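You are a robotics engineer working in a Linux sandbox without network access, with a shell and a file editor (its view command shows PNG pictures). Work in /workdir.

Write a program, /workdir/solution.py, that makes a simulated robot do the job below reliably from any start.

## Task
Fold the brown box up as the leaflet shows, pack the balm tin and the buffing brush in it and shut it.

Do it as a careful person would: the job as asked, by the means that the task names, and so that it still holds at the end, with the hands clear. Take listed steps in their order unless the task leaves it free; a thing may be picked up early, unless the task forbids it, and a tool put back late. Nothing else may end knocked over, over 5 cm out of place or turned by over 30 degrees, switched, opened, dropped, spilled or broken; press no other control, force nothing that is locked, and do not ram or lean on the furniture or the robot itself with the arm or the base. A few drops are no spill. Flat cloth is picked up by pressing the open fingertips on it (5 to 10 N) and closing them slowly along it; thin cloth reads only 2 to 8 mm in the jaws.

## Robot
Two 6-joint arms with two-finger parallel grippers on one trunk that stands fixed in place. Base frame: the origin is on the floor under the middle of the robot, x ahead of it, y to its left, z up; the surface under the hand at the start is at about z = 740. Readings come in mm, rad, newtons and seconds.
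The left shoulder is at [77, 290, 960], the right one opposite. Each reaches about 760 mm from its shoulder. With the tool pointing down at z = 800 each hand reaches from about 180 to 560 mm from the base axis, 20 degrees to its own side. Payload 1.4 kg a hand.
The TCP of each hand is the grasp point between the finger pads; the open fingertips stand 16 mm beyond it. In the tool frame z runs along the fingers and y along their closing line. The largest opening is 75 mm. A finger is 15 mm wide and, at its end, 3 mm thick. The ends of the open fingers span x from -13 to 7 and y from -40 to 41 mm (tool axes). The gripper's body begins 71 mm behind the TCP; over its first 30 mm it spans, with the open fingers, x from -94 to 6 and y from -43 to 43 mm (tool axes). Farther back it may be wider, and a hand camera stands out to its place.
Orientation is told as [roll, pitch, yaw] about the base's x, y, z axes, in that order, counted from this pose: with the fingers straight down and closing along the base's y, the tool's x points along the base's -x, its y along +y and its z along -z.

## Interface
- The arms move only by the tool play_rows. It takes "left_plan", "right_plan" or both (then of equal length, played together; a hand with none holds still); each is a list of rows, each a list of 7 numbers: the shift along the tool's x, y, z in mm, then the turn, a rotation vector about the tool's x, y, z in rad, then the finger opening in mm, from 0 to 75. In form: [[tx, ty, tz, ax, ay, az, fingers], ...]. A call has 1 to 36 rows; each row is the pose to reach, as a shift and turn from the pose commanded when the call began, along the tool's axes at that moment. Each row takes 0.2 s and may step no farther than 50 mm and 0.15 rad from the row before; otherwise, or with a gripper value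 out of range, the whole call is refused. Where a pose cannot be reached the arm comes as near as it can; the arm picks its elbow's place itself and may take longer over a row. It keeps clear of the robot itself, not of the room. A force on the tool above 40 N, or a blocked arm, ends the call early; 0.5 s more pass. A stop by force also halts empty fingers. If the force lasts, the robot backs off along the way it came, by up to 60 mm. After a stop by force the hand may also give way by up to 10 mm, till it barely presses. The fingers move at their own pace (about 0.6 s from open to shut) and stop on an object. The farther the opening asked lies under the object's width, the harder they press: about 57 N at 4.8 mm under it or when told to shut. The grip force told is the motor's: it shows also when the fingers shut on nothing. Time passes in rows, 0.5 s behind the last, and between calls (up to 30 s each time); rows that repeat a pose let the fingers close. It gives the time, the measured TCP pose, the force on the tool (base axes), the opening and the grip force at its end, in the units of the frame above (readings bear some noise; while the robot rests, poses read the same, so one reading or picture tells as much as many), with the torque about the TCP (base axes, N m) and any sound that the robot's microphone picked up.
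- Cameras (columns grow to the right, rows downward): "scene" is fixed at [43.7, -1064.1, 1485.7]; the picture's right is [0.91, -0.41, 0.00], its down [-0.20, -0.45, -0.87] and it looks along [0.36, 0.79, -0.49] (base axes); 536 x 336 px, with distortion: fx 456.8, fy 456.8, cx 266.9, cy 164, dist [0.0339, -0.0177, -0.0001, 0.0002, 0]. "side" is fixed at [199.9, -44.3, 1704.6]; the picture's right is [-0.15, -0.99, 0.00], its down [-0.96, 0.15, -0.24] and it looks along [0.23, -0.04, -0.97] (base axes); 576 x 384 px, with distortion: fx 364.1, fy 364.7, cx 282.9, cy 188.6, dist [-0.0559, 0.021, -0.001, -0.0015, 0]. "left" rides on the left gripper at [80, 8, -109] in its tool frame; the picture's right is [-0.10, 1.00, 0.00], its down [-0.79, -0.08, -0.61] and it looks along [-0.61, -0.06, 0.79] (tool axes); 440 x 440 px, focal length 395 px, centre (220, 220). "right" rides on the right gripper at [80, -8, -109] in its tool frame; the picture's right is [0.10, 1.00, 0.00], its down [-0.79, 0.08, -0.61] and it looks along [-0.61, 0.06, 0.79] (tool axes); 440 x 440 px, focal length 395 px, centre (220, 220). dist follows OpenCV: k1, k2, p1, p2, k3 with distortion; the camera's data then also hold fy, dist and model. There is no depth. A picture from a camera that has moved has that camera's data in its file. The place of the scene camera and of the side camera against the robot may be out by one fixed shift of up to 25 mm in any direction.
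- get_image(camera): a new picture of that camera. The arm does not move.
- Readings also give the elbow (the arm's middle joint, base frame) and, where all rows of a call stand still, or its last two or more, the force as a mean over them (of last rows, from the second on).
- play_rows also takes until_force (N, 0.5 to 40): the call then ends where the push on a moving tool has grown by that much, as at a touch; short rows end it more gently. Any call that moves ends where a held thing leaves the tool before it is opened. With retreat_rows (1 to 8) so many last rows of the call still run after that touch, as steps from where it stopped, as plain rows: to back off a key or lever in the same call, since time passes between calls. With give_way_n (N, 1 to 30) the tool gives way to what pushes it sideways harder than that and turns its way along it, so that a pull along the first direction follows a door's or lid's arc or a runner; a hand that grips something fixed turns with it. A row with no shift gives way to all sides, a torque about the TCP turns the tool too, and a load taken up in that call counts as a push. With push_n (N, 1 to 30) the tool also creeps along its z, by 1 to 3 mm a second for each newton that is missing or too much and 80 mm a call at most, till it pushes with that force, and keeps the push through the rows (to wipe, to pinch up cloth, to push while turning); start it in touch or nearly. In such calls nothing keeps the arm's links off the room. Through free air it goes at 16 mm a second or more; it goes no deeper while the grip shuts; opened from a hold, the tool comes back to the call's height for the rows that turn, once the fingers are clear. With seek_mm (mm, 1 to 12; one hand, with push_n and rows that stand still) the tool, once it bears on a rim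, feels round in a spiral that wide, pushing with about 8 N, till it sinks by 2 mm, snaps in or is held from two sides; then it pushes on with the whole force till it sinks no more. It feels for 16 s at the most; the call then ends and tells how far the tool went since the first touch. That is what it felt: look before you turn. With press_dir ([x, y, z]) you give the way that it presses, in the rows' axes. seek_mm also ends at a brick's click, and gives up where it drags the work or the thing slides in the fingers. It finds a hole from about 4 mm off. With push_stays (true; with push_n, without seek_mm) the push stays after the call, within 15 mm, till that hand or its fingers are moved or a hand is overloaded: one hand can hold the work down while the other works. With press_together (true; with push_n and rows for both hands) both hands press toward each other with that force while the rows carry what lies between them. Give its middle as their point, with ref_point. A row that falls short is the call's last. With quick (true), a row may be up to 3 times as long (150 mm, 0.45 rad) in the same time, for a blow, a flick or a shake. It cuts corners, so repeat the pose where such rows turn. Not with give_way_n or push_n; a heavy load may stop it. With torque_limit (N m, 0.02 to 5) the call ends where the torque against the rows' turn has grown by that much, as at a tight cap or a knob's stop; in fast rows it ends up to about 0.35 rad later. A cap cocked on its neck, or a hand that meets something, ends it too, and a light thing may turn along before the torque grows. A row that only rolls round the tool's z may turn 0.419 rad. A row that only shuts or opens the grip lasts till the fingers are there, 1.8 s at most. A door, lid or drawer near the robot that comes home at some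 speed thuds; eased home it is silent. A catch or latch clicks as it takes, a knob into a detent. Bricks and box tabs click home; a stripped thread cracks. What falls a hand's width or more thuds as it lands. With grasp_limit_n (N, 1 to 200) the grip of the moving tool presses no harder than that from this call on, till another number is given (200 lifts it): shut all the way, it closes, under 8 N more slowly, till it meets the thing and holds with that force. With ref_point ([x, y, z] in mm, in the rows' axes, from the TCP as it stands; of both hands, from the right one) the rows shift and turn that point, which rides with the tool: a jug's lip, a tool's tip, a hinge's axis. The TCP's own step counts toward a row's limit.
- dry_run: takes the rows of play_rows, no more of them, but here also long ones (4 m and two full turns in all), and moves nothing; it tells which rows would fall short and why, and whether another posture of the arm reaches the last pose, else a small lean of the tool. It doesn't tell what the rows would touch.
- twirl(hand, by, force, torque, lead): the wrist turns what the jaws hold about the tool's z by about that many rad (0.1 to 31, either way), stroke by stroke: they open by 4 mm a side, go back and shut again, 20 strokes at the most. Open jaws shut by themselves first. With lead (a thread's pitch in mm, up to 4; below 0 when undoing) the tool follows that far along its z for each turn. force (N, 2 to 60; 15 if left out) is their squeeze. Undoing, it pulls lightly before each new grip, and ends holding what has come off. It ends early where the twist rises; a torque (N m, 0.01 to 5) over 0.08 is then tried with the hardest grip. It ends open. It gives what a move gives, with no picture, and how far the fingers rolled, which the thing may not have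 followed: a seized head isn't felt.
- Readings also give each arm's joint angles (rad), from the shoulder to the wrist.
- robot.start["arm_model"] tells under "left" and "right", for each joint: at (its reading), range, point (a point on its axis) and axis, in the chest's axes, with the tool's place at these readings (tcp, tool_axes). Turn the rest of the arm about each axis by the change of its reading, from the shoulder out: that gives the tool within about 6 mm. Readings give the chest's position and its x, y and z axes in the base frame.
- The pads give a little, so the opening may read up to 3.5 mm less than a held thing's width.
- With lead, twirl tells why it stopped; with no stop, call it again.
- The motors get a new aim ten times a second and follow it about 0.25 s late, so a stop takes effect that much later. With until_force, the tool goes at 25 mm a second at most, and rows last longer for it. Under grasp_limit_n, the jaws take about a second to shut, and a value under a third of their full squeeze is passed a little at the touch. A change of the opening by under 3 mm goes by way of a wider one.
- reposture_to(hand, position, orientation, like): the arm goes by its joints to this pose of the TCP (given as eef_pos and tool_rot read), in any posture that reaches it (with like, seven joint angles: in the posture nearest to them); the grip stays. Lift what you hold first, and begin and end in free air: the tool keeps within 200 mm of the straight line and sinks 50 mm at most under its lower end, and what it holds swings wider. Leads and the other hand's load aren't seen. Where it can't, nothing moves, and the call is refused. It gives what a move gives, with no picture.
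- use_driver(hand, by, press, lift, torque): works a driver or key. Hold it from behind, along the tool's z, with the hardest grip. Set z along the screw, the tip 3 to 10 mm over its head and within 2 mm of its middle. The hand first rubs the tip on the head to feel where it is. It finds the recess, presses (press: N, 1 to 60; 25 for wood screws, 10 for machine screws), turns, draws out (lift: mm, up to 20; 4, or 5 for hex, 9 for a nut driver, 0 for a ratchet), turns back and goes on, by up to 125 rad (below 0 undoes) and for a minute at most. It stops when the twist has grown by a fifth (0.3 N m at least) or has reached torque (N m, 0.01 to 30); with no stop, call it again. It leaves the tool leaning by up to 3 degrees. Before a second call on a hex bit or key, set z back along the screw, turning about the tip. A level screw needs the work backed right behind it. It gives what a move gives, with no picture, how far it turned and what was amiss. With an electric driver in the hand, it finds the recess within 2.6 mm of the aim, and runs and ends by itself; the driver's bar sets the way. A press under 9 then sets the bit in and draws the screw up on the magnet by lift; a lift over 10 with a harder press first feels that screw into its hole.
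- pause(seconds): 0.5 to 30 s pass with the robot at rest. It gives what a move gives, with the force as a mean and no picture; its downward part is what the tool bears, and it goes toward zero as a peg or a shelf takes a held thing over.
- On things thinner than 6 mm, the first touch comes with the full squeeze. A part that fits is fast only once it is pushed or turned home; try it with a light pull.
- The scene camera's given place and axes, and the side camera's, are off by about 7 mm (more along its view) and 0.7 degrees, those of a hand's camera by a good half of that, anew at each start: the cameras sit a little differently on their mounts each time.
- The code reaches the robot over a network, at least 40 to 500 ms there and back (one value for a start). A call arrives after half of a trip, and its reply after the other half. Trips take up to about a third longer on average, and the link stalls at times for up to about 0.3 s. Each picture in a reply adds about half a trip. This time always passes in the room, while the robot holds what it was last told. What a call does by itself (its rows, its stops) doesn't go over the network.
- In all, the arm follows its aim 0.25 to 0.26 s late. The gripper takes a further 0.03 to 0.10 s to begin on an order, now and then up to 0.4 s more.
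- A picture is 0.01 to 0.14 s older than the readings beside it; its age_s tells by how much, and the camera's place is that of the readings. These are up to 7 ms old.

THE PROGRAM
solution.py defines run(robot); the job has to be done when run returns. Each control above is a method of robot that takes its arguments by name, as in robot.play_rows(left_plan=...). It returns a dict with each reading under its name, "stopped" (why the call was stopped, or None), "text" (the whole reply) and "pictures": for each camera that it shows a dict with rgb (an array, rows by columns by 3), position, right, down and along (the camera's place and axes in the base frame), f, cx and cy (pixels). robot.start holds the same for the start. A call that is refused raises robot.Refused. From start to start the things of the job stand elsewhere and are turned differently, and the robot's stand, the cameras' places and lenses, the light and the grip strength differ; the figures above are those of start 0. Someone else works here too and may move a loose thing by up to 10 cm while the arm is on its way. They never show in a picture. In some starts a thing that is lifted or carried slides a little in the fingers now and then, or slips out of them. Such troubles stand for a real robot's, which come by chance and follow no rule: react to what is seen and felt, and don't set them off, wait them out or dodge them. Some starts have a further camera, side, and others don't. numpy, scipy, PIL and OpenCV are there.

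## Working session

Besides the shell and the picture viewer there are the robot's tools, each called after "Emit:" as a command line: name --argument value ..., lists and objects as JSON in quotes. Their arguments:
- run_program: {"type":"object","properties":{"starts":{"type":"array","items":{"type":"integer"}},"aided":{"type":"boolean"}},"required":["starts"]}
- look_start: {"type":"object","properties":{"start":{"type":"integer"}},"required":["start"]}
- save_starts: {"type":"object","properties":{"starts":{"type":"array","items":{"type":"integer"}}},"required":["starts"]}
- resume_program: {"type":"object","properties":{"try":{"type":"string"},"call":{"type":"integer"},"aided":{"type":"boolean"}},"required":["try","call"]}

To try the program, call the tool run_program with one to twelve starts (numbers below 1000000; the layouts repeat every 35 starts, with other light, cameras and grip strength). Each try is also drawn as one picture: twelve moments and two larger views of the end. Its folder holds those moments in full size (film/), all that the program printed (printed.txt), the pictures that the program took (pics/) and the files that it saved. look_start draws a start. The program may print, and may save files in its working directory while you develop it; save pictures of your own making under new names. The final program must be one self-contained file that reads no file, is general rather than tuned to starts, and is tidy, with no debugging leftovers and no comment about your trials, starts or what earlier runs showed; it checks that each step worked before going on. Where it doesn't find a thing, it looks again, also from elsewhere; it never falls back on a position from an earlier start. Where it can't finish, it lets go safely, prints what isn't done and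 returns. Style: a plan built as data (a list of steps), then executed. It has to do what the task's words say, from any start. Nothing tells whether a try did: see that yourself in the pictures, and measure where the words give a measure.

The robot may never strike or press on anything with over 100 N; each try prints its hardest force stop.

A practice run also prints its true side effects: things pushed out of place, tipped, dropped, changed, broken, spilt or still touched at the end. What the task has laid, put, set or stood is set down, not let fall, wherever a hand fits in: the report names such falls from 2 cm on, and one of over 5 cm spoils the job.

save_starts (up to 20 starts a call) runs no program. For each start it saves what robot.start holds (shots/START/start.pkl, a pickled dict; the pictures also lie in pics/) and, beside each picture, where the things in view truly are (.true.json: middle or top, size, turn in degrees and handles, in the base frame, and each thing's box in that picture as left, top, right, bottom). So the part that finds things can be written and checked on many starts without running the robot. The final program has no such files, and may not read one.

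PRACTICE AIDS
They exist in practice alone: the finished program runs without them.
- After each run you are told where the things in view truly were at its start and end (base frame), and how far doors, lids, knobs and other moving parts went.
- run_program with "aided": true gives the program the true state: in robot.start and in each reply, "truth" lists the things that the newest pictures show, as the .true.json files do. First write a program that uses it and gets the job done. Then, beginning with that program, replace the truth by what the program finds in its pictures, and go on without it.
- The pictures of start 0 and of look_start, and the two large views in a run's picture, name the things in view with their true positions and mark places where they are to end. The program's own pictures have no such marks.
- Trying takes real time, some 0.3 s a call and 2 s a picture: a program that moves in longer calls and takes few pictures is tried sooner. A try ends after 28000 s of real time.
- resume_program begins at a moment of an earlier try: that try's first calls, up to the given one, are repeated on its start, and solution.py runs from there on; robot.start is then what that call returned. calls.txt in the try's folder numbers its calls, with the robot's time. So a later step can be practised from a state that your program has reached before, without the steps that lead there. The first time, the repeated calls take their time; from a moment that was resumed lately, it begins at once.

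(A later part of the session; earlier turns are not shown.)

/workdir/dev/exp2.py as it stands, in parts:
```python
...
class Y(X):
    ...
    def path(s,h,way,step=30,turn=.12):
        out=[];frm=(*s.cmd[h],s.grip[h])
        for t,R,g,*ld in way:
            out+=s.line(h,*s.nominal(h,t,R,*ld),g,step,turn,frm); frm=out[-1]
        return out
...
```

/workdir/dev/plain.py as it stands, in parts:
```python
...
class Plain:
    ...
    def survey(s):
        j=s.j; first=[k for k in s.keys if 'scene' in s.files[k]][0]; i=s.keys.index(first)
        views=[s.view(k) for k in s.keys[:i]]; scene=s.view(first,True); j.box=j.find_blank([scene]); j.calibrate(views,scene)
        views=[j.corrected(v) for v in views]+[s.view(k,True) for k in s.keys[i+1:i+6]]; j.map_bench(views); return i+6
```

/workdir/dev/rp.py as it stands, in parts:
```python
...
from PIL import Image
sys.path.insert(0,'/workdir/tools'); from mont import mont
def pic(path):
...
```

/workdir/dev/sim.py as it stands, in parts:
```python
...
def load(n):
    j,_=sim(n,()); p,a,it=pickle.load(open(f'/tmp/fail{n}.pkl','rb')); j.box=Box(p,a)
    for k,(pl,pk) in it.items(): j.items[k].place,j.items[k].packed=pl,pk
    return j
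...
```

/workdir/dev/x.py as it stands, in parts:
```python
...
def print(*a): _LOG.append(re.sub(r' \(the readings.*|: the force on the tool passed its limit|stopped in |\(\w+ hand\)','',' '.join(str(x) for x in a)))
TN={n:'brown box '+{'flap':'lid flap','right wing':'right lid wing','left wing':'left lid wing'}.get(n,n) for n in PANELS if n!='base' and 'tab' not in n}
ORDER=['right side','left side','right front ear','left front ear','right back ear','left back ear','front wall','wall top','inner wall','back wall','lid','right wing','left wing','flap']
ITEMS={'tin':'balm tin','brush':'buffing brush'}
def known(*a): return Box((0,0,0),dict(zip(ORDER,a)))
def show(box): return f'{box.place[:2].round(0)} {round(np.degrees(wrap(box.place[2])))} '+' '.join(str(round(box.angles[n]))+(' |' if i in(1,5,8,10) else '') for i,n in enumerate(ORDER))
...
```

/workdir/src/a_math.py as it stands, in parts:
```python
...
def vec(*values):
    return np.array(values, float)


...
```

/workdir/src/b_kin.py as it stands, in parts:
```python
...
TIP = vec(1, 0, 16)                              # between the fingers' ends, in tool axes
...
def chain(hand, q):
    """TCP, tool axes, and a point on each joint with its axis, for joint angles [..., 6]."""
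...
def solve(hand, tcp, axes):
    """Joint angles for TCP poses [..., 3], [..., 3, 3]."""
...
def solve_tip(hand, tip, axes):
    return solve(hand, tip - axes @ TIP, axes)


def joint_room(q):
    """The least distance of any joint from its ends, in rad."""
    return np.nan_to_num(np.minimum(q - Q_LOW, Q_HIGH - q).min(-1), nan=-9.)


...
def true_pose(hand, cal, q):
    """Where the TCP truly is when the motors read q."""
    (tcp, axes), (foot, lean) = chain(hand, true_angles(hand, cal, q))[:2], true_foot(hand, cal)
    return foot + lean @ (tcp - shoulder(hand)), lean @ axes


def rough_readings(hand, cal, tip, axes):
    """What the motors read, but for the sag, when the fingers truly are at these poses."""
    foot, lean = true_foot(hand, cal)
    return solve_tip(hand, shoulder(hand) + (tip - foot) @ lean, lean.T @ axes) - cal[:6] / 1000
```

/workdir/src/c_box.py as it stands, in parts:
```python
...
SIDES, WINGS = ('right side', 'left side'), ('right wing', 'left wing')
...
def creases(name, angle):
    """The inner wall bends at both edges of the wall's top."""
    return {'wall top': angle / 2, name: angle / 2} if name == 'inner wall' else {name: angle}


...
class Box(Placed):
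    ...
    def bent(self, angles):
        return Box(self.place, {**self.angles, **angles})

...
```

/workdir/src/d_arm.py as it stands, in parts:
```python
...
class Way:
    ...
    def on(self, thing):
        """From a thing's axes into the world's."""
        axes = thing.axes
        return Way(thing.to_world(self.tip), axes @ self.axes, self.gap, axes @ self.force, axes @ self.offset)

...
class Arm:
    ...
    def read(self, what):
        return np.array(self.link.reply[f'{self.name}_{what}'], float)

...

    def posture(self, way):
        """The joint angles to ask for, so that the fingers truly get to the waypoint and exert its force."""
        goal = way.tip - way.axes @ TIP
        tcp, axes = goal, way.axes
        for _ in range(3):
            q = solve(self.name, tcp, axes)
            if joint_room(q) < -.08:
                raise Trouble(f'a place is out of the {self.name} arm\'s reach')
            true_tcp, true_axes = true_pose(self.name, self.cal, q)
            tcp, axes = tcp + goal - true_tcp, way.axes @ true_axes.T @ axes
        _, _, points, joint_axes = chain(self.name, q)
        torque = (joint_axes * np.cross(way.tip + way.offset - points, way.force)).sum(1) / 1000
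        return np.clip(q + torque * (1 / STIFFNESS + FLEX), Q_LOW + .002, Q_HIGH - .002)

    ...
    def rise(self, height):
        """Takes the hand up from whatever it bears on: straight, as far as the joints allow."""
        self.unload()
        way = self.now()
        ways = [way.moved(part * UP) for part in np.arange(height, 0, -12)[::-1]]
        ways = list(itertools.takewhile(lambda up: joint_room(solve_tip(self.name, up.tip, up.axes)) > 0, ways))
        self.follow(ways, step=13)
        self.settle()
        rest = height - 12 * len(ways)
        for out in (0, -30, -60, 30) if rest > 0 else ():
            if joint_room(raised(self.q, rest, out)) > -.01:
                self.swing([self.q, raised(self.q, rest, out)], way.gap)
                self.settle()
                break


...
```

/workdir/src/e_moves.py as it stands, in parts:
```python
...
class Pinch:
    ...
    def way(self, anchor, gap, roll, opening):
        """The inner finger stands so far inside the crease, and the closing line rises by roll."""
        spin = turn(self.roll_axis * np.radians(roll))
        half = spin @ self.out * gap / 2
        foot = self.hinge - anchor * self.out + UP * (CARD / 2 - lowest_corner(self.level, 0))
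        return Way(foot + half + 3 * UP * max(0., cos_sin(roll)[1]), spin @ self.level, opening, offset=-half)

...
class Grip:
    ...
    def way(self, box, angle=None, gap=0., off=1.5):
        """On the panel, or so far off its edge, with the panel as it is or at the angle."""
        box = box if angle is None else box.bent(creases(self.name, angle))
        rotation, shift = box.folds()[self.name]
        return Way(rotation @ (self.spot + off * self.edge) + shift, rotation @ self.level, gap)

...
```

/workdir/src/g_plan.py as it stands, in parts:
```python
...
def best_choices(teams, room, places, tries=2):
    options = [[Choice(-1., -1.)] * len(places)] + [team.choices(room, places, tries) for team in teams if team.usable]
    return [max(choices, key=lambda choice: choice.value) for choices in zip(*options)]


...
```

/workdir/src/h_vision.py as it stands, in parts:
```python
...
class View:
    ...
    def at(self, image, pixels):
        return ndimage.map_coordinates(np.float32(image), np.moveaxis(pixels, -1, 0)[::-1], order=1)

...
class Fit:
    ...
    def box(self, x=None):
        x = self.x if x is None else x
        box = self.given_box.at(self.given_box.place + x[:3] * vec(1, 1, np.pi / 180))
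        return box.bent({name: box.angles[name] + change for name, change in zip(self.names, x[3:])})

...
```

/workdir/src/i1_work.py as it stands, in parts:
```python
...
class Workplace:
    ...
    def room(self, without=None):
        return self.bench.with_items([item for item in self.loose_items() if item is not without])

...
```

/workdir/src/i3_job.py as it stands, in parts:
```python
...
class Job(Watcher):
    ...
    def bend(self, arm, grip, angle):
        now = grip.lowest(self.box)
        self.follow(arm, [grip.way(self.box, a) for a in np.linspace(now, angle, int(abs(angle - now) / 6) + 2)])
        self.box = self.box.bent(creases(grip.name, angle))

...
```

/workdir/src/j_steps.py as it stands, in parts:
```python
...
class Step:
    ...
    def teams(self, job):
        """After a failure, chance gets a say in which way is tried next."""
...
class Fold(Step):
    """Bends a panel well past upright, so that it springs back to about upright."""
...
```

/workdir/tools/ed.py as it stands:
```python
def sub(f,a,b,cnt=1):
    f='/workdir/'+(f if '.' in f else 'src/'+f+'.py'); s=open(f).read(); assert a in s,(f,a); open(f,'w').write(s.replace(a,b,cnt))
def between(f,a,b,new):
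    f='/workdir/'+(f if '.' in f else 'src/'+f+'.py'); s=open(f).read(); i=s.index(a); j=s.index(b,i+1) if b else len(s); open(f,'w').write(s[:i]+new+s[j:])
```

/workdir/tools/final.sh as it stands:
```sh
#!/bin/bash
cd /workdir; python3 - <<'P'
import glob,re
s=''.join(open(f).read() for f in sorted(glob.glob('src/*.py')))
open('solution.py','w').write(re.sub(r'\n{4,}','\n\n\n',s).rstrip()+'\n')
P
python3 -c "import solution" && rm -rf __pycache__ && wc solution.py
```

```bash
cd /workdir; export OMP_NUM_THREADS=1 OPENBLAS_NUM_THREADS=1; cat > /tmp/p197b.py <<'E'
exec(open('/workdir/dev/plain.py').read())
R=Plain('096_start197'); i=R.survey(); j=R.j
np.set_printoptions(precision=2,suppress=True,linewidth=200)
j.box=j.box.at(vec(335,-189,np.radians(-157+0))).bent({**creases('right side',22),**creases('left side',0)})
j.items['brush'].place=vec(442,-537,0)
P(j.box.place, j.box.bend('right side'), j.box.bend('left side'))
def old(arm,way):
    goal = way.tip - way.axes @ TIP
    tcp, axes = goal, way.axes; out=[]
    for _ in range(3):
        q = solve(arm.name, tcp, axes); out.append(joint_room(q))
        if joint_room(q) < -.08: return out
        t,a = true_pose(arm.name, arm.cal, q)
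        tcp, axes = tcp + goal - t, way.axes @ a.T @ axes
    return out
def new(arm,way):
    goal = way.tip - way.axes @ TIP
    tcp, axes = chain(arm.name,rough_readings(arm.name,arm.cal,way.tip,way.axes))[:2]; out=[]
    for _ in range(3):
        q = solve(arm.name, tcp, axes); out.append(joint_room(q))
        if joint_room(q) < -.08: return out
        t,a = true_pose(arm.name, arm.cal, q)
        tcp, axes = tcp + goal - t, way.axes @ a.T @ axes
    return out,q
for name in SIDES:
  j.box=j.box.bent(creases(name,22))
  for f in (0,5,10):
    j.failures=f
    step=Fold(name,150,80)
    c=best_choices(step.teams(j),j.room(),j.box.place[None],8)[0]
    P(name,f,c.score,c.value,c.arm and c.arm.name)
    if c.arm:
        for k in c.move.keys:
            w=k.on(j.box); P('   ',np.array(old(c.arm,w)),new(c.arm,w),rough_readings(c.arm.name,c.arm.cal,w.tip,w.axes))
E
time python3 /tmp/p197b.py 2>&1 | sed 's/np.float64//g' | cut -c1-260
```

```text
[ 335.   -189.     -2.74] 22 0
right side 0 -1.0 -1.0 None
right side 5 -1.0 -1.0 None
right side 10 -1.0 -1.0 None
left side 0 0.22035170242012195 -0.13964829757987804 left
    [-9.] ([(0.28939150650839535), (0.287067689272787), (0.28753433933256817)], array([ 0.57,  1.29,  0.74,  0.66,  0.64, -0.19])) [ 0.57  1.29  0.74  0.66  0.64 -0.19]
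    [-9.] ([(0.22119343633106497), (0.2181632930422343), (0.21932596007114352)], array([ 0.63,  1.37,  0.67,  0.57,  0.66, -0.1 ])) [ 0.63  1.37  0.67  0.58  0.66 -0.1 ]
    [0.77 0.85 0.85] ([(0.8554454740107906), (0.8524000673274685), (0.8535549431870673)], array([ 0.83,  0.94,  1.3 ,  0.17,  1.23, -0.22])) [ 0.83  0.95  1.31  0.18  1.24 -0.22]
    [1.06 1.09 1.09] ([(1.096123989868943), (1.0928930265368908), (1.0943306646038808)], array([ 1.07,  0.87,  1.54, -0.13,  1.85, -0.4 ])) [ 1.07  0.88  1.55 -0.12  1.85 -0.4 ]
    [0.75 0.71 0.71] ([(0.7134340062182671), (0.710650774018041), (0.7104394429158605)], array([ 1.25,  1.09,  1.57, -0.58,  2.4 , -0.79])) [ 1.25  1.09  1.57 -0.57  2.39 -0.79]
    [0.83 0.89 0.9 ] ([(0.9001485990632494), (0.897128523731876), (0.8981876511920841)], array([ 0.89,  0.83,  1.35,  0.21,  1.39, -0.26])) [ 0.89  0.83  1.35  0.21  1.39 -0.26]
left side 5 -1.0 -1.0 None
left side 10 -1.0 -1.0 None
real	0m28.582s
user	0m26.385s
sys	0m1.240s
```

```bash
cd /workdir; cat > /tmp/e197.py <<'E'
import sys; sys.path.insert(0,'/workdir/tools')
from ed import *
sub('d_arm',"""        goal = way.tip - way.axes @ TIP
        tcp, axes = goal, way.axes
""","""        goal = way.tip - way.axes @ TIP
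        tcp, axes = chain(self.name, self.rough_posture(way))[:2]
""")
sub('d_arm',"""    def posture(self, way):
""","""    def rough_posture(self, way):
        return rough_readings(self.name, self.cal, way.tip, way.axes)

    def posture(self, way):
""")
sub('d_arm',"lambda up: joint_room(solve_tip(self.name, up.tip, up.axes)) > 0","lambda up: joint_room(self.rough_posture(up)) > 0")
E
python3 /tmp/e197.py; diff old/src_096/d_arm.py src/d_arm.py; cat tools/mont.py; ls runs/096_start240/film; cat runs/096_start240/printed.txt; grep -n "def grasps" -A28 src/e_moves.py; grep -n "solve_tip\|solve(" src/*.py
```

```text
97a98,100
>     def rough_posture(self, way):
>         return rough_readings(self.name, self.cal, way.tip, way.axes)
> 
101c104
<         tcp, axes = goal, way.axes
---
>         tcp, axes = chain(self.name, self.rough_posture(way))[:2]
194c197
<         ways = list(itertools.takewhile(lambda up: joint_room(solve_tip(self.name, up.tip, up.axes)) > 0, ways))
---
>         ways = list(itertools.takewhile(lambda up: joint_room(self.rough_posture(up)) > 0, ways))
import sys,cv2,numpy as np
def mont(files,out,cols,scale=1,labels=None):
    ims=[cv2.imread(f) if isinstance(f,str) else f for f in files]
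    ims=[cv2.resize(i,None,fx=scale,fy=scale,interpolation=cv2.INTER_CUBIC if scale>1 else cv2.INTER_AREA) for i in ims]
    h=max(i.shape[0] for i in ims);w=max(i.shape[1] for i in ims)
    rows=(len(ims)+cols-1)//cols
    M=np.zeros((rows*h,cols*w,3),np.uint8)
    for k,i in enumerate(ims):
        r,c=divmod(k,cols);M[r*h:r*h+i.shape[0],c*w:c*w+i.shape[1]]=i
        l=labels[k] if labels else (files[k].split('/')[-1] if isinstance(files[k],str) else '')
        cv2.putText(M,str(l),(c*w+3,r*h+14),0,0.45,(0,255,255),1)
    cv2.imwrite(out,M)
if __name__=='__main__':
    mont(sys.argv[4:],sys.argv[1],int(sys.argv[2]),float(sys.argv[3]))
00_0s.png
01_242s.png
02_563s.png
03_949s.png
04_1099s.png
05_1283s.png
06_1391s.png
07_1476s.png
08_1541s.png
09_1677s.png
10_1741s.png
11_1866s.png
Done: the sides are folded up.
Done: the ears are folded in.
Done: the front wall is rolled over.
Done: the lid's wings are folded up.
Done: the lid's flap is folded up.
Done: the tin and the brush are packed.
Done: the lid is shut.
140:def grasps(item):
141-    """Ways to hold an item, in its own axes; each with its lean in degrees. A far block is taken by its near end."""
142-    for tilt, flip in itertools.product((0, 15, -15, 30, -30, 42, -42, 52, -52), FLIPS[:1] if item.round else FLIPS):
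143-        axes = across_box(tilt, flip)
144-        for nearer in (0, 28) if abs(tilt) > 40 and not item.round else (0,):
145-            grasp = Way(vec(-nearer * np.sign(axes[0, 2]), 0, 19) + 10 * axes[:, 2], axes, 75.)
146-            centres, radii = grasp.balls('left')
147-            if (centres[:, 2] - radii).min() > 1:
148-                yield grasp, abs(tilt) + nearer
149-
150-
151-def outlook(grasp):
152-    """From here the hand's camera sees what the fingers are to grasp."""
153-    return grasp.back(60).moved(25 * UP)
154-
155-
156-def fork(finger, axes, gap, side, force=0 * UP):
157-    """Fingers that close across the box, with one of them at a point and the other to this side of it in y."""
158-    across = axes[:, 1] * np.sign(axes[1, 1]) * side
159-    return Way(finger + gap / 2 * across - UP * lowest_corner(axes, -6), axes, gap, force)
160-
161-
162-def outside_of(box, name, along, reach, off=0.):
163-    """A point so far off the outside of a panel, and so far from its crease."""
164-    panel = PANELS[name]
165-    return box.point(name, vec(along, panel.hinge[1], -off) + reach * panel.outward)
166-
167-
168-def roll_over_ways(box, pitch, flip, along):
src/b_kin.py:47:def solve(hand, tcp, axes):
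src/b_kin.py:62:def solve_tip(hand, tip, axes):
src/b_kin.py:63:    return solve(hand, tip - axes @ TIP, axes)
src/b_kin.py:162:    return solve_tip(hand, shoulder(hand) + (tip - foot) @ lean, lean.T @ axes) - cal[:6] / 1000
src/d_arm.py:75:        q, told = solve(self.name, tcp, axes), self.read('joint angles')[[0, 1, 3, 4, 5, 6]]
src/d_arm.py:106:            q = solve(self.name, tcp, axes)
src/g_plan.py:56:            q[reached] = solve_tip(self.hand, tips[reached], axes[reached])
src/h_vision.py:223:                step = np.linalg.solve(self.information + np.diag(self.spreads ** -2.),
src/i2_look.py:57:        q = solve(arm.name, self.dice.choice(targets, count) - sight * distance[:, None] - axes @ arm.mount[0], axes)
```

```bash
cd /workdir; python3 - <<'E'
from PIL import Image, ImageDraw
ss=[201,205,236,240,193,206,192,195,185,178,208]
W,H=426,266
im=Image.new('RGB',(W*4,H*3))
for i,s in enumerate(ss):
    f=Image.open(f'runs/096_start{s}/film.png').crop((0,600,640,1000)).resize((W,H))
    ImageDraw.Draw(f).text((4,4),str(s),fill='white'); im.paste(f,(i%4*W,i//4*H))
im.save('/tmp/ends096.png')
E
```

```text
(no output)
```

View /tmp/ends096.png

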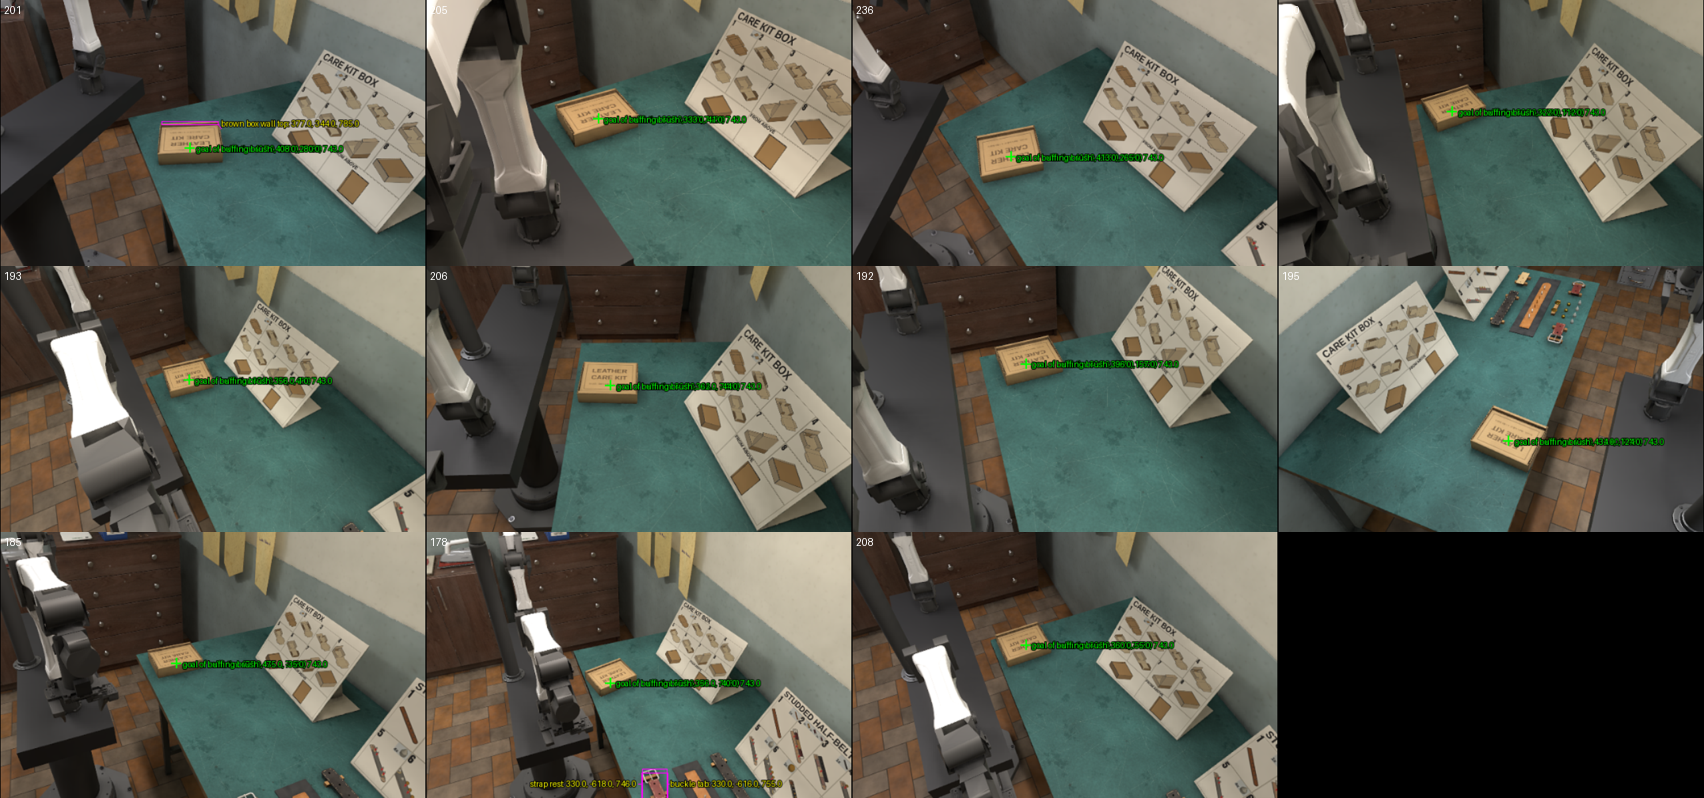

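```bash
cd /workdir; export OMP_NUM_THREADS=1 OPENBLAS_NUM_THREADS=1; python3 - <<'E'
import glob,json,numpy as np,os
for f in sorted(glob.glob('runs/096_start240/pics/*.json'),key=lambda f:int(os.path.basename(f).split('_')[0])):
    d=json.load(open(f)); n=os.path.basename(f)[:-5]
    if 'scene' in n or 'side' in n: continue
    p=np.array(d['position']); a=np.array(d['along']); t=(740-p[2])/a[2]
    print(n,(p+a*t)[:2].round(),int(p[2]),end=' | ')
E
(time python3 dev/sim.py 197 2>&1 | tail -12)
```

```text
000_left [498. 386.] 1112 | 000_right [ 502. -195.] 1063 | 004_left [355.  50.] 1007 | 007_left [ 304. -169.] 1039 | 009_left [ 215. -276.] 978 | 012_left [ 322. -220.] 949 | 014_left [232. -36.] 1054 | 016_left [364. -52.] 1061 | 019_left [610.  30.] 968 | 021_left [362.  -7.] 1073 | 023_left [327. -18.] 1046 | 026_left [408.  30.] 1022 | 030_right [ 489. -216.] 981 | 032_right [ 308. -202.] 1032 | 035_right [350. -90.] 965 | 037_right [274. -59.] 1038 | 040_right [376. -85.] 1023 | 043_right [513.   3.] 983 | 045_right [ 376. -425.] 1062 | 048_right [ 306. -417.] 1088 | 050_right [ 434. -106.] 989 | 053_right [ 437. -153.] 1005 | 058_left [533. 319.] 1015 | 060_left [349.  16.] 1082 | 064_right [ 410. -194.] 952 | 067_right [547. -22.] 1065 | 073_right [ 483. -267.] 905 | 087_right [ 462. -201.] 1036 | 090_right [ 486. -276.] 904 | 106_right [ 500. -123.] 966 | 109_right [ 266. -307.] 933 | 125_right [ 379. -219.] 1079 | 128_right [ 264. -333.] 929 | 142_right [ 359. -169.] 1084 | 145_right [ 253. -352.] 904 | 162_right [ 389. -385.] 990 | 165_right [ 264. -360.] 919 | 180_right [ 309. -270.] 1040 | 183_right [533. 309.] 901 | 198_right [ 344. -241.] 1086 | 201_right [957.  46.] 866 | 216_right [ 353. -303.] 1025 | 219_right [ 286. -201.] 936 | 231_right [442.  15.]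 1037 | 235_left [ 299. -152.] 897 | 246_left [391. 117.] 1015 | 249_left [640.  88.] 830 | 262_left [563.  41.] 1010 | 265_left [541. -53.] 862 | 278_left [355.  69.] 1031 | 286_right [578. -77.] 911 | 302_left [439.  57.] 1068 | 312_right [239.  60.] 940 | 328_left [529. -41.] 1080 | 331_left [551. 149.] 942 | 341_left [496. -47.] 1066 | 349_left [519. 214.] 935 | 364_left [516.  73.] 1000 | 371_left [247.  25.] 931 | 386_left [387. 103.] 1066 | 389_left [617.  26.] 864 | 401_left [498.   7.] 1013 | 404_left [594.  32.] 861 | 416_left [589.  16.] 1013 | 419_left [581.  46.] 857 | 431_left [618.  90.] 988 | 434_left [601.  16.] 864 | 447_left [446.  79.] 1001 | 450_left [606.  38.] 861 | 463_left [468.  81.] 1005 | 466_left [447. 169.] 942 | 476_left [546. 138.] 997 | 479_left [479. -51.] 939 | 489_left [471. -38.] 1012 | 497_right [ 506. -135.] 858 | 532_left [433.  44.] 1075 | 536_right [380. 121.] 940 | 546_right [420. -19.] 1079 | 550_left [468.  63.] 913 | 562_left [344.  20.] 1017 | 565_left [287. -28.] 905 | 578_left [426.  29.] 1006 | 582_right [ 409. -209.] 942 | 592_right [541.  57.] 1065 | 596_left [509.  60.] 828 | 608_left [437.  64.] 1026 | 611_left [625.  29.] 892 | 621_left [496. 100.] 988 | 625_right [502.  27.] 816 | 637_right [ 400. -108.] 1017 | 641_left [ 287. -107.] 907 | 654_left [ 500. -106.] 957 | 657_left [521. 201.] 943 | 667_left [492. 103.] 1042 | 671_right [ 475. -163.] 843 | 683_right [ 407. -132.] 1028 | 687_left [378.  45.] 935 | 697_left [535. -21.] 937 | 706_right [ 491. -114.] 933 | 721_left [497.  20.] 987 | 725_right [ 274. -633.] 964 | 733_right [333. 103.] 939 | 741_right [285. 184.] 1016 | 744_right [ 465. -416.] 955 | 752_right [412. 202.] 922 | 759_right [437. 121.] 1015 | 763_left [425. 113.] 935 | 773_left [379. -50.] 1054 |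 778_left [307. 240.] 976 | 793_left [452. 173.] 1020 | 818_left [291. 146.] 1030 | Traceback (most recent call last):
  File "/workdir/dev/sim.py", line 65, in <module>
    j,ok=sim(n); open(f'/tmp/sim{n}.txt','w').write('\n'.join(_LOG))
         ~~~^^^
  File "/workdir/dev/sim.py", line 35, in sim
    f=Fake(n); f.packing=False; j=S(f); xe,yl,c,yaw,tin,br,by=LAY[n]; j.t0=time.process_time()
                                                              ~~~^^^
KeyError: 197
real	0m0.612s
user	0m0.490s
sys	0m0.086s
```

View /workdir/runs/096_start240/film.png

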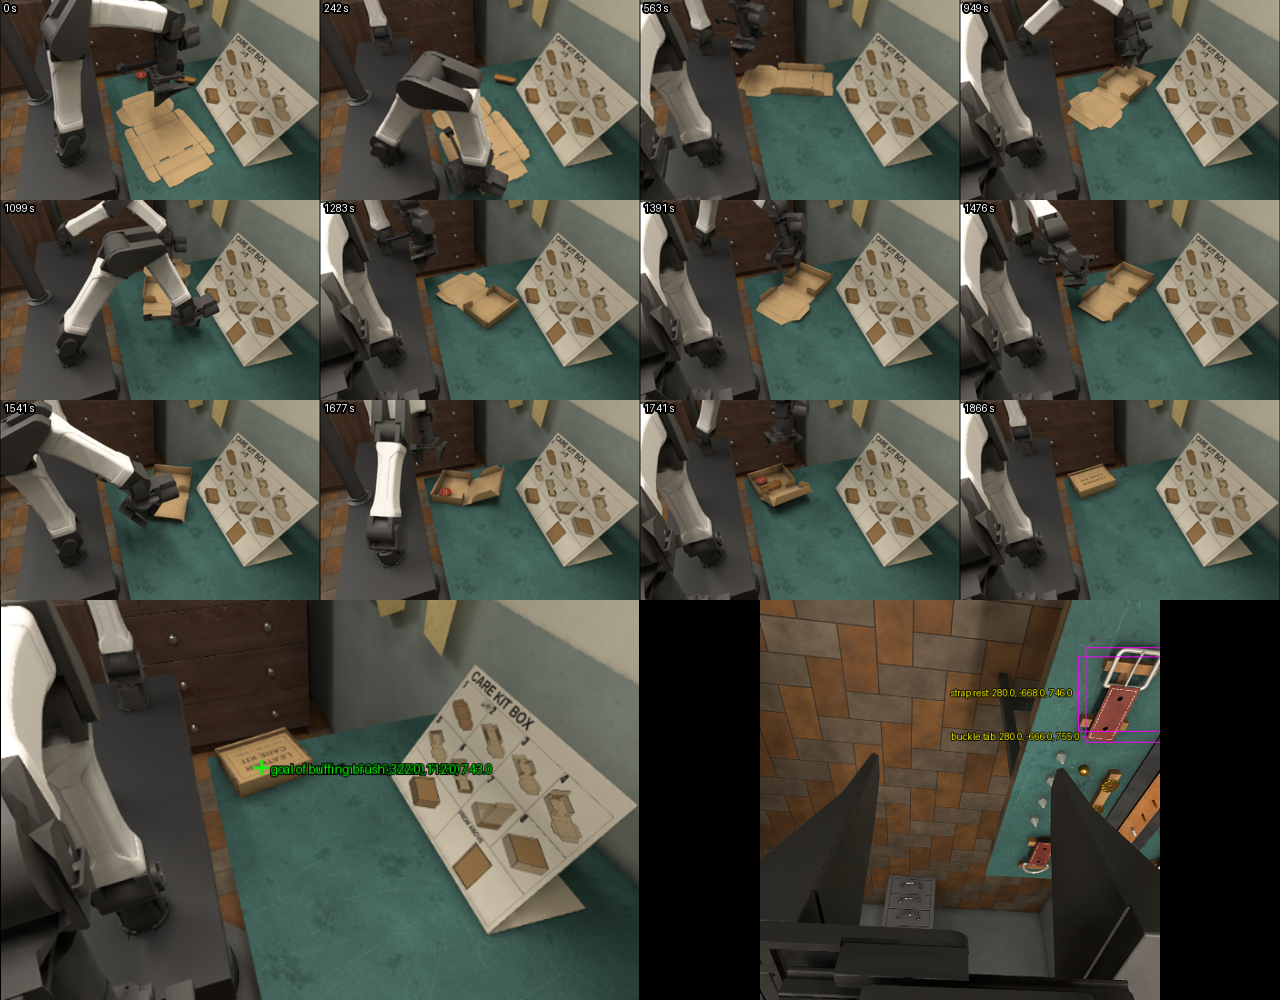

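```bash
cd /workdir; export OMP_NUM_THREADS=1 OPENBLAS_NUM_THREADS=1; (python3 dev/sim.py 22 > /tmp/sim22.out 2>&1 &) ; P=runs/096_start240/pics; python3 tools/mont.py /tmp/m.png 4 0.8 $P/183_right.png $P/201_right.png $P/216_right.png $P/219_right.png $P/725_right.png $P/744_right.png $P/752_right.png $P/759_right.png; grep -n "def held_by" -B12 -A12 src/*.py | cut -c1-170
```

```text
src/c_box.py-164-
src/c_box.py-165-class Item(Placed):
src/c_box.py-166-    """A thing to pack: a block, or a disc if it is as wide as long."""
src/c_box.py-167-
src/c_box.py-168-    def __init__(self, name, size):
src/c_box.py-169-        self.name, self.size = name, vec(*size)
src/c_box.py-170-        self.round = size[0] == size[1]
src/c_box.py-171-        self.packed, self.tumbled, self.lost_at = False, False, None
src/c_box.py-172-
src/c_box.py-173-    def lose(self, point):
src/c_box.py-174-        self.place, self.lost_at = None, point[:2]
src/c_box.py-175-
src/c_box.py:176:    def held_by(self, gap):
src/c_box.py-177-        return min(self.size) - 5 < gap < self.size[1] + 6
src/c_box.py-178-
src/c_box.py-179-    def outline(self, count=24):
src/c_box.py-180-        c, s = cos_sin(np.arange(count) * 360 / count)
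src/c_box.py-181-        power = 1 if self.round else .25
src/c_box.py-182-        return np.c_[np.sign(c) * abs(c) ** power, np.sign(s) * abs(s) ** power, 0 * c] * self.size / 2
src/c_box.py-183-
src/c_box.py-184-    def cloud(self):
src/c_box.py-185-        rim = self.outline()
src/c_box.py-186-        return np.vstack([rim * shrink + height * self.size[2] * UP
src/c_box.py-187-                          for shrink, height in ((1, 0), (1, .5), (1, 1), (.5, 1))])
```

View /tmp/m.png

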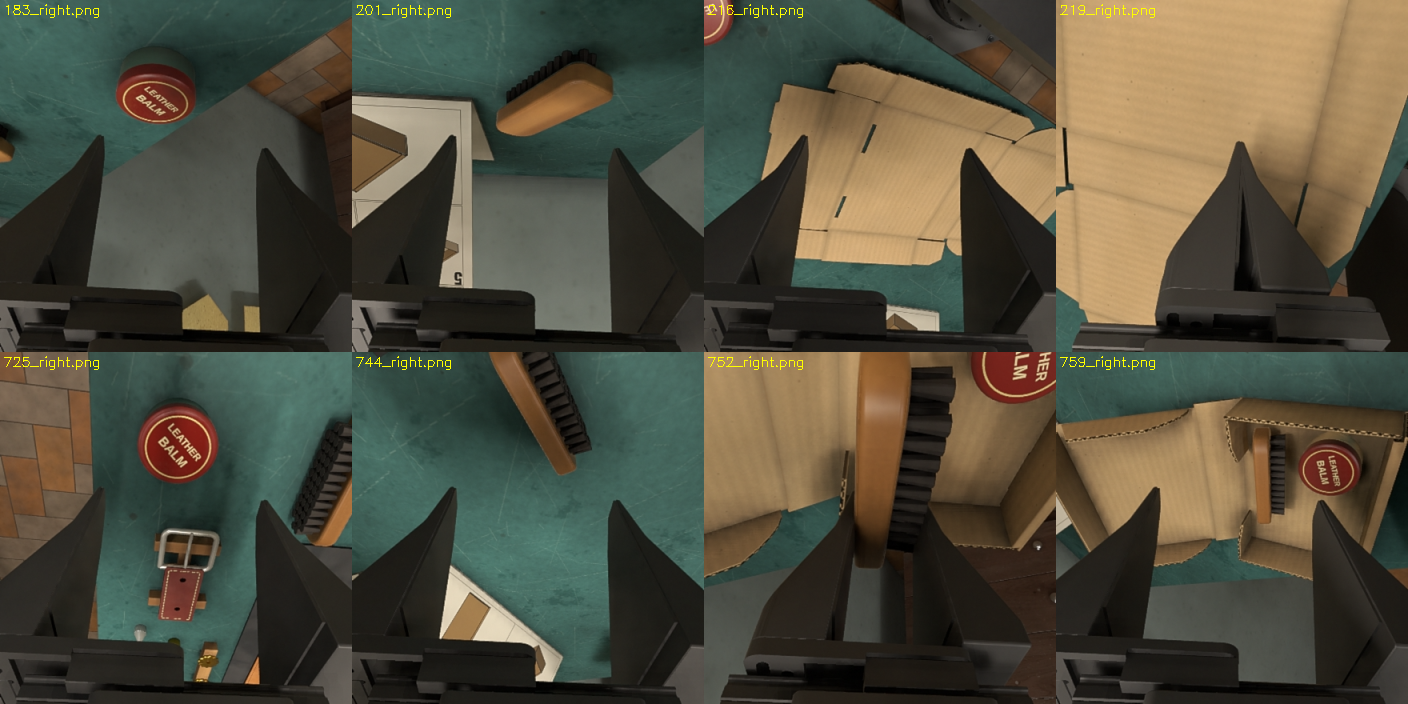

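```bash
cd /workdir; sleep 45; tail -12 /tmp/sim22.out | cut -c1-200; bash tools/final.sh; python3 -m py_compile solution.py; python3 -m pyflakes solution.py 2>&1 | head; diff old/solution_096.py solution.py
```

```text
  2779  16323 136358 solution.py
python3.13: No module named pyflakes
549a550,552
>     def rough_posture(self, way):
>         return rough_readings(self.name, self.cal, way.tip, way.axes)
> 
553c556
<         tcp, axes = goal, way.axes
---
>         tcp, axes = chain(self.name, self.rough_posture(way))[:2]
646c649
<         ways = list(itertools.takewhile(lambda up: joint_room(solve_tip(self.name, up.tip, up.axes)) > 0, ways))
---
>         ways = list(itertools.takewhile(lambda up: joint_room(self.rough_posture(up)) > 0, ways))
```

```bash
cd /workdir; for i in $(seq 1 14); do pgrep -f "dev/sim.py" >/dev/null || break; sleep 5; done; tail -12 /tmp/sim22.out | cut -c1-200
```

```text
22 ok slides 8 asides 1 [370. -91.] -7 86  calls 353 cpu 100
```

Emit:
run_program --starts '[197,232,245,246,247,249,250,251,252,253,254,256]'

```text
start 197: the program ran to its end; ended at 1918 s after 787 calls; force stops 2, the hardest at 50 N; side effects: none; picture: runs/098_start197/film.png
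truly, at the start (base frame, mm): brown box middle [346.0, -163.0, 741.0], turned -157.0 degrees; balm tin middle [261.0, 89.0, 752.0], turned -95.0 degrees; brown box inside top [347.0, -165.0, 743.0], turned -157.0 degrees; buffing brush middle [382.0, 73.0, 754.0], turned 140.0 degrees; brown box inner wall middle [291.0, -32.0, 741.0], turned to 0.0 degrees (shut 90.0, open 0.0); brown box wall top middle [300.0, -54.0, 741.0], turned to -0.0 degrees (shut 90.0, open 0.0); brown box left front ear middle [413.0, -32.0, 741.0], turned to -0.0 degrees (shut 90.0, open 0.0); brown box front wall middle [310.0, -77.0, 741.0], turned to -0.0 degrees (shut 90.0, open 0.0); brown box right side middle [242.0, -207.0, 741.0], turned to 0.0 degrees (shut 90.0, open 0.0); brown box right front ear middle [205.0, -119.0, 741.0], turned to -0.0 degrees (shut 90.0, open 0.0); brown box back wall middle [382.0, -249.0, 741.0], turned to -0.0 degrees (shut 90.0, open 0.0); brown box right back ear middle [278.0, -293.0, 741.0], turned to 0.0 degrees (shut 90.0, open 0.0); brown box left side middle [450.0, -120.0, 741.0], turned to 0.0 degrees (shut 90.0, open 0.0); brown box left back ear middle [486.0, -205.0, 741.0], turned to 0.0 degrees (shut 90.0, open 0.0); brown box lid middle [416.0, -331.0, 741.0], turned to 0.0 degrees (shut 90.0, open 0.0); brown box right lid wing middle [322.0, -373.0, 741.0], turned to 0.0 degrees (shut 90.0, open 0.0)
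truly, at the end (base frame, mm): brown box middle [329.0, -154.0, 741.0], turned -26.0 degrees; balm tin middle [290.0, -160.0, 755.0], turned -33.0 degrees; brown box inside top [330.0, -152.0, 743.0], turned -26.0 degrees; buffing brush middle [367.0, -177.0, 757.0], turned -116.0 degrees; buckle tab middle [280.0, -666.0, 755.0], turned -90.0 degrees; strap rest middle [280.0, -668.0, 746.0], turned -90.0 degrees
truly, parts that move: brown box inner wall turns from 90 (shut) to 0 (open) degrees: 0 at the start, 0 to 122.6 on the way, 97 at the end; brown box wall top turns from 90 (shut) to 0 (open) degrees: -0 at the start, -0 to 84.1 on the way, 82 at the end; brown box left front ear turns from 90 (shut) to 0 (open) degrees: -0 at the start, -9.9 to 147.7 on the way, 89.5 at the end; brown box front wall turns from 90 (shut) to 0 (open) degrees: -0 at the start, -0.4 to 99.9 on the way, 89.4 at the end; brown box right side turns from 90 (shut) to 0 (open) degrees: 0 at the start, 0 to 147.6 on the way, 89.7 at the end; brown box right front ear turns from 90 (shut) to 0 (open) degrees: -0 at the start, -27.5 to 146 on the way, 89.5 at the end; brown box back wall turns from 90 (shut) to 0 (open) degrees: -0 at the start, -1.7 to 90.7 on the way, 87.3 at the end; brown box right back ear turns from 90 (shut) to 0 (open) degrees: 0 at the start, -27.8 to 148.1 on the way, 89.6 at the end
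Done: the sides are folded up.
Done: the ears are folded in.
While about to roll the front wall over: the left arm stopped (stopped in row 2 (left hand): the force on the tool passed its limit at 50 N (the readings are from after the stop); the commanded pose is now the measured one).
While about to roll the front wall over: the hands would be in each other's way.
While about to roll the front wall over: the fingers did not get down beside the wall.
While letting go, the left arm stopped (stopped in row 1 (left hand): the force on the tool passed its limit at 41 N (the readings are from after the stop); the commanded pose is now the measured one).
While about to roll the front wall over: the hands would be in each other's way.
While about to roll the front wall over: the hands would be in each other's way.
Done: the front wall is rolled over.
Done: the lid's wings are folded up.
Done: the lid's flap is folded up.
Done: the tin and the brush are packed.
While about to shut the lid: the fingers missed the right side.
While about to shut the lid: the fingers missed the right side.
While about to shut the lid: the fingers missed the right side.
Done: the lid is shut.

start 232: the program ran to its end; ended at 1664 s after 707 calls; force stops 0; side effects: none; picture: runs/098_start232/film.png
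truly, at the start (base frame, mm): brown box middle [346.0, -163.0, 741.0], turned -157.0 degrees; balm tin middle [261.0, 89.0, 752.0], turned -95.0 degrees; brown box inside top [347.0, -165.0, 743.0], turned -157.0 degrees; buffing brush middle [382.0, 73.0, 754.0], turned 140.0 degrees; brown box back wall middle [382.0, -249.0, 741.0], turned to -0.0 degrees (shut 90.0, open 0.0); brown box inner wall middle [291.0, -32.0, 741.0], turned to 0.0 degrees (shut 90.0, open 0.0); brown box right back ear middle [278.0, -292.0, 741.0], turned to 0.0 degrees (shut 90.0, open 0.0); brown box wall top middle [300.0, -54.0, 741.0], turned to -0.0 degrees (shut 90.0, open 0.0); brown box lid middle [416.0, -330.0, 741.0], turned to 0.0 degrees (shut 90.0, open 0.0); brown box left front ear middle [413.0, -32.0, 741.0], turned to -0.0 degrees (shut 90.0, open 0.0); brown box right lid wing middle [322.0, -373.0, 741.0], turned to 0.0 degrees (shut 90.0, open 0.0); brown box right side middle [242.0, -207.0, 741.0], turned to 0.0 degrees (shut 90.0, open 0.0); brown box front wall middle [310.0, -77.0, 741.0], turned to -0.0 degrees (shut 90.0, open 0.0); brown box left back ear middle [486.0, -205.0, 741.0], turned to 0.0 degrees (shut 90.0, open 0.0); brown box left lid wing middle [512.0, -293.0, 741.0], turned to 0.0 degrees (shut 90.0, open 0.0); brown box left side middle [450.0, -120.0, 741.0], turned to 0.0 degrees (shut 90.0, open 0.0)
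truly, at the end (base frame, mm): brown box middle [395.0, 23.0, 741.0], turned 176.0 degrees; balm tin middle [363.0, 46.0, 755.0], turned 80.0 degrees; brown box inside top [395.0, 22.0, 743.0], turned 176.0 degrees; buffing brush middle [397.0, -13.0, 757.0], turned -4.0 degrees; buckle tab middle [280.0, -666.0, 755.0], turned -90.0 degrees; strap rest middle [280.0, -668.0, 746.0], turned -90.0 degrees
truly, parts that move: brown box back wall turns from 90 (shut) to 0 (open) degrees: -0 at the start, -1.9 to 90.7 on the way, 87.2 at the end; brown box inner wall turns from 90 (shut) to 0 (open) degrees: 0 at the start, 0 to 111.2 on the way, 93.6 at the end; brown box right back ear turns from 90 (shut) to 0 (open) degrees: 0 at the start, -33.3 to 148.4 on the way, 89.3 at the end; brown box wall top turns from 90 (shut) to 0 (open) degrees: -0 at the start, -0 to 97.1 on the way, 85.4 at the end; brown box lid turns from 90 (shut) to 0 (open) degrees: 0 at the start, -1 to 95.7 on the way, 95.6 at the end; brown box left front ear turns from 90 (shut) to 0 (open) degrees: -0 at the start, -31 to 146 on the way, 89.5 at the end; brown box right lid wing turns from 90 (shut) to 0 (open) degrees: 0 at the start, 0 to 156.2 on the way, 92 at the end; brown box right side turns from 90 (shut) to 0 (open) degrees: 0 at the start, 0 to 149.4 on the way, 89.7 at the end
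Done: the sides are folded up.
Done: the ears are folded in.
Done: the front wall is rolled over.
Done: the lid's wings are folded up.
Done: the lid's flap is folded up.
Done: the tin and the brush are packed.
Done: the lid is shut.

start 245: the program ran to its end; ended at 1687 s after 681 calls; force stops 1, the hardest at 43 N; side effects: none; picture: runs/098_start245/film.png
truly, at the start (base frame, mm): brown box middle [440.0, -101.0, 741.0], turned -148.0 degrees; balm tin middle [366.0, 123.0, 752.0], turned 37.0 degrees; brown box inside top [441.0, -103.0, 743.0], turned -148.0 degrees; buffing brush middle [637.0, 54.0, 754.0], turned 19.0 degrees; brown box right side middle [344.0, -161.0, 741.0], turned to 0.0 degrees (shut 90.0, open 0.0); brown box right back ear middle [394.0, -240.0, 741.0], turned to 0.0 degrees (shut 90.0, open 0.0); brown box right front ear middle [294.0, -81.0, 741.0], turned to -0.0 degrees (shut 90.0, open 0.0); brown box back wall middle [490.0, -180.0, 741.0], turned to -0.0 degrees (shut 90.0, open 0.0); brown box right lid wing middle [450.0, -312.0, 741.0], turned to 0.0 degrees (shut 90.0, open 0.0); brown box front wall middle [391.0, -22.0, 741.0], turned to -0.0 degrees (shut 90.0, open 0.0); brown box wall top middle [377.0, -1.0, 741.0], turned to -0.0 degrees (shut 90.0, open 0.0); brown box lid middle [536.0, -255.0, 741.0], turned to 0.0 degrees (shut 90.0, open 0.0); brown box inner wall middle [364.0, 19.0, 741.0], turned to 0.0 degrees (shut 90.0, open 0.0); brown box left side middle [536.0, -41.0, 741.0], turned to 0.0 degrees (shut 90.0, open 0.0); brown box left back ear middle [585.0, -120.0, 741.0], turned to 0.0 degrees (shut 90.0, open 0.0); brown box left front ear middle [485.0,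 39.0, 741.0], turned to -0.0 degrees (shut 90.0, open 0.0)
truly, at the end (base frame, mm): brown box middle [387.0, -126.0, 741.0], turned -12.0 degrees; balm tin middle [426.0, -127.0, 755.0], turned 160.0 degrees; brown box inside top [387.0, -124.0, 743.0], turned -12.0 degrees; buffing brush middle [347.0, -112.0, 757.0], turned 77.0 degrees; buckle tab middle [380.0, -666.0, 755.0], turned -90.0 degrees; strap rest middle [380.0, -668.0, 746.0], turned -90.0 degrees
truly, parts that move: brown box right side turns from 90 (shut) to 0 (open) degrees: 0 at the start, 0 to 148 on the way, 89.7 at the end; brown box right back ear turns from 90 (shut) to 0 (open) degrees: 0 at the start, -27.8 to 151.8 on the way, 89.3 at the end; brown box right front ear turns from 90 (shut) to 0 (open) degrees: -0 at the start, -27.8 to 142 on the way, 89.5 at the end; brown box back wall turns from 90 (shut) to 0 (open) degrees: -0 at the start, -2.3 to 90.8 on the way, 87.2 at the end; brown box right lid wing turns from 90 (shut) to 0 (open) degrees: 0 at the start, 0 to 154.5 on the way, 90.8 at the end; brown box front wall turns from 90 (shut) to 0 (open) degrees: -0 at the start, -0.3 to 92.2 on the way, 89.4 at the end; brown box wall top turns from 90 (shut) to 0 (open) degrees: -0 at the start, -0 to 80.6 on the way, 79.3 at the end; brown box lid turns from 90 (shut) to 0 (open) degrees: 0 at the start, -2.4 to 95.7 on the way, 95.6 at the end
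Done: the sides are folded up.
Done: the ears are folded in.
While about to roll the front wall over: the right arm stopped (stopped in row 3 (right hand): the force on the tool passed its limit at 43 N (the readings are from after the stop); the commanded pose is now the measured one).
Done: the front wall is rolled over.
Done: the lid's wings are folded up.
Done: the lid's flap is folded up.
Done: the tin and the brush are packed.
Done: the lid is shut.

start 246: the program ran to its end; ended at 2054 s after 807 calls; force stops 0; side effects: none; picture: runs/098_start246/film.png
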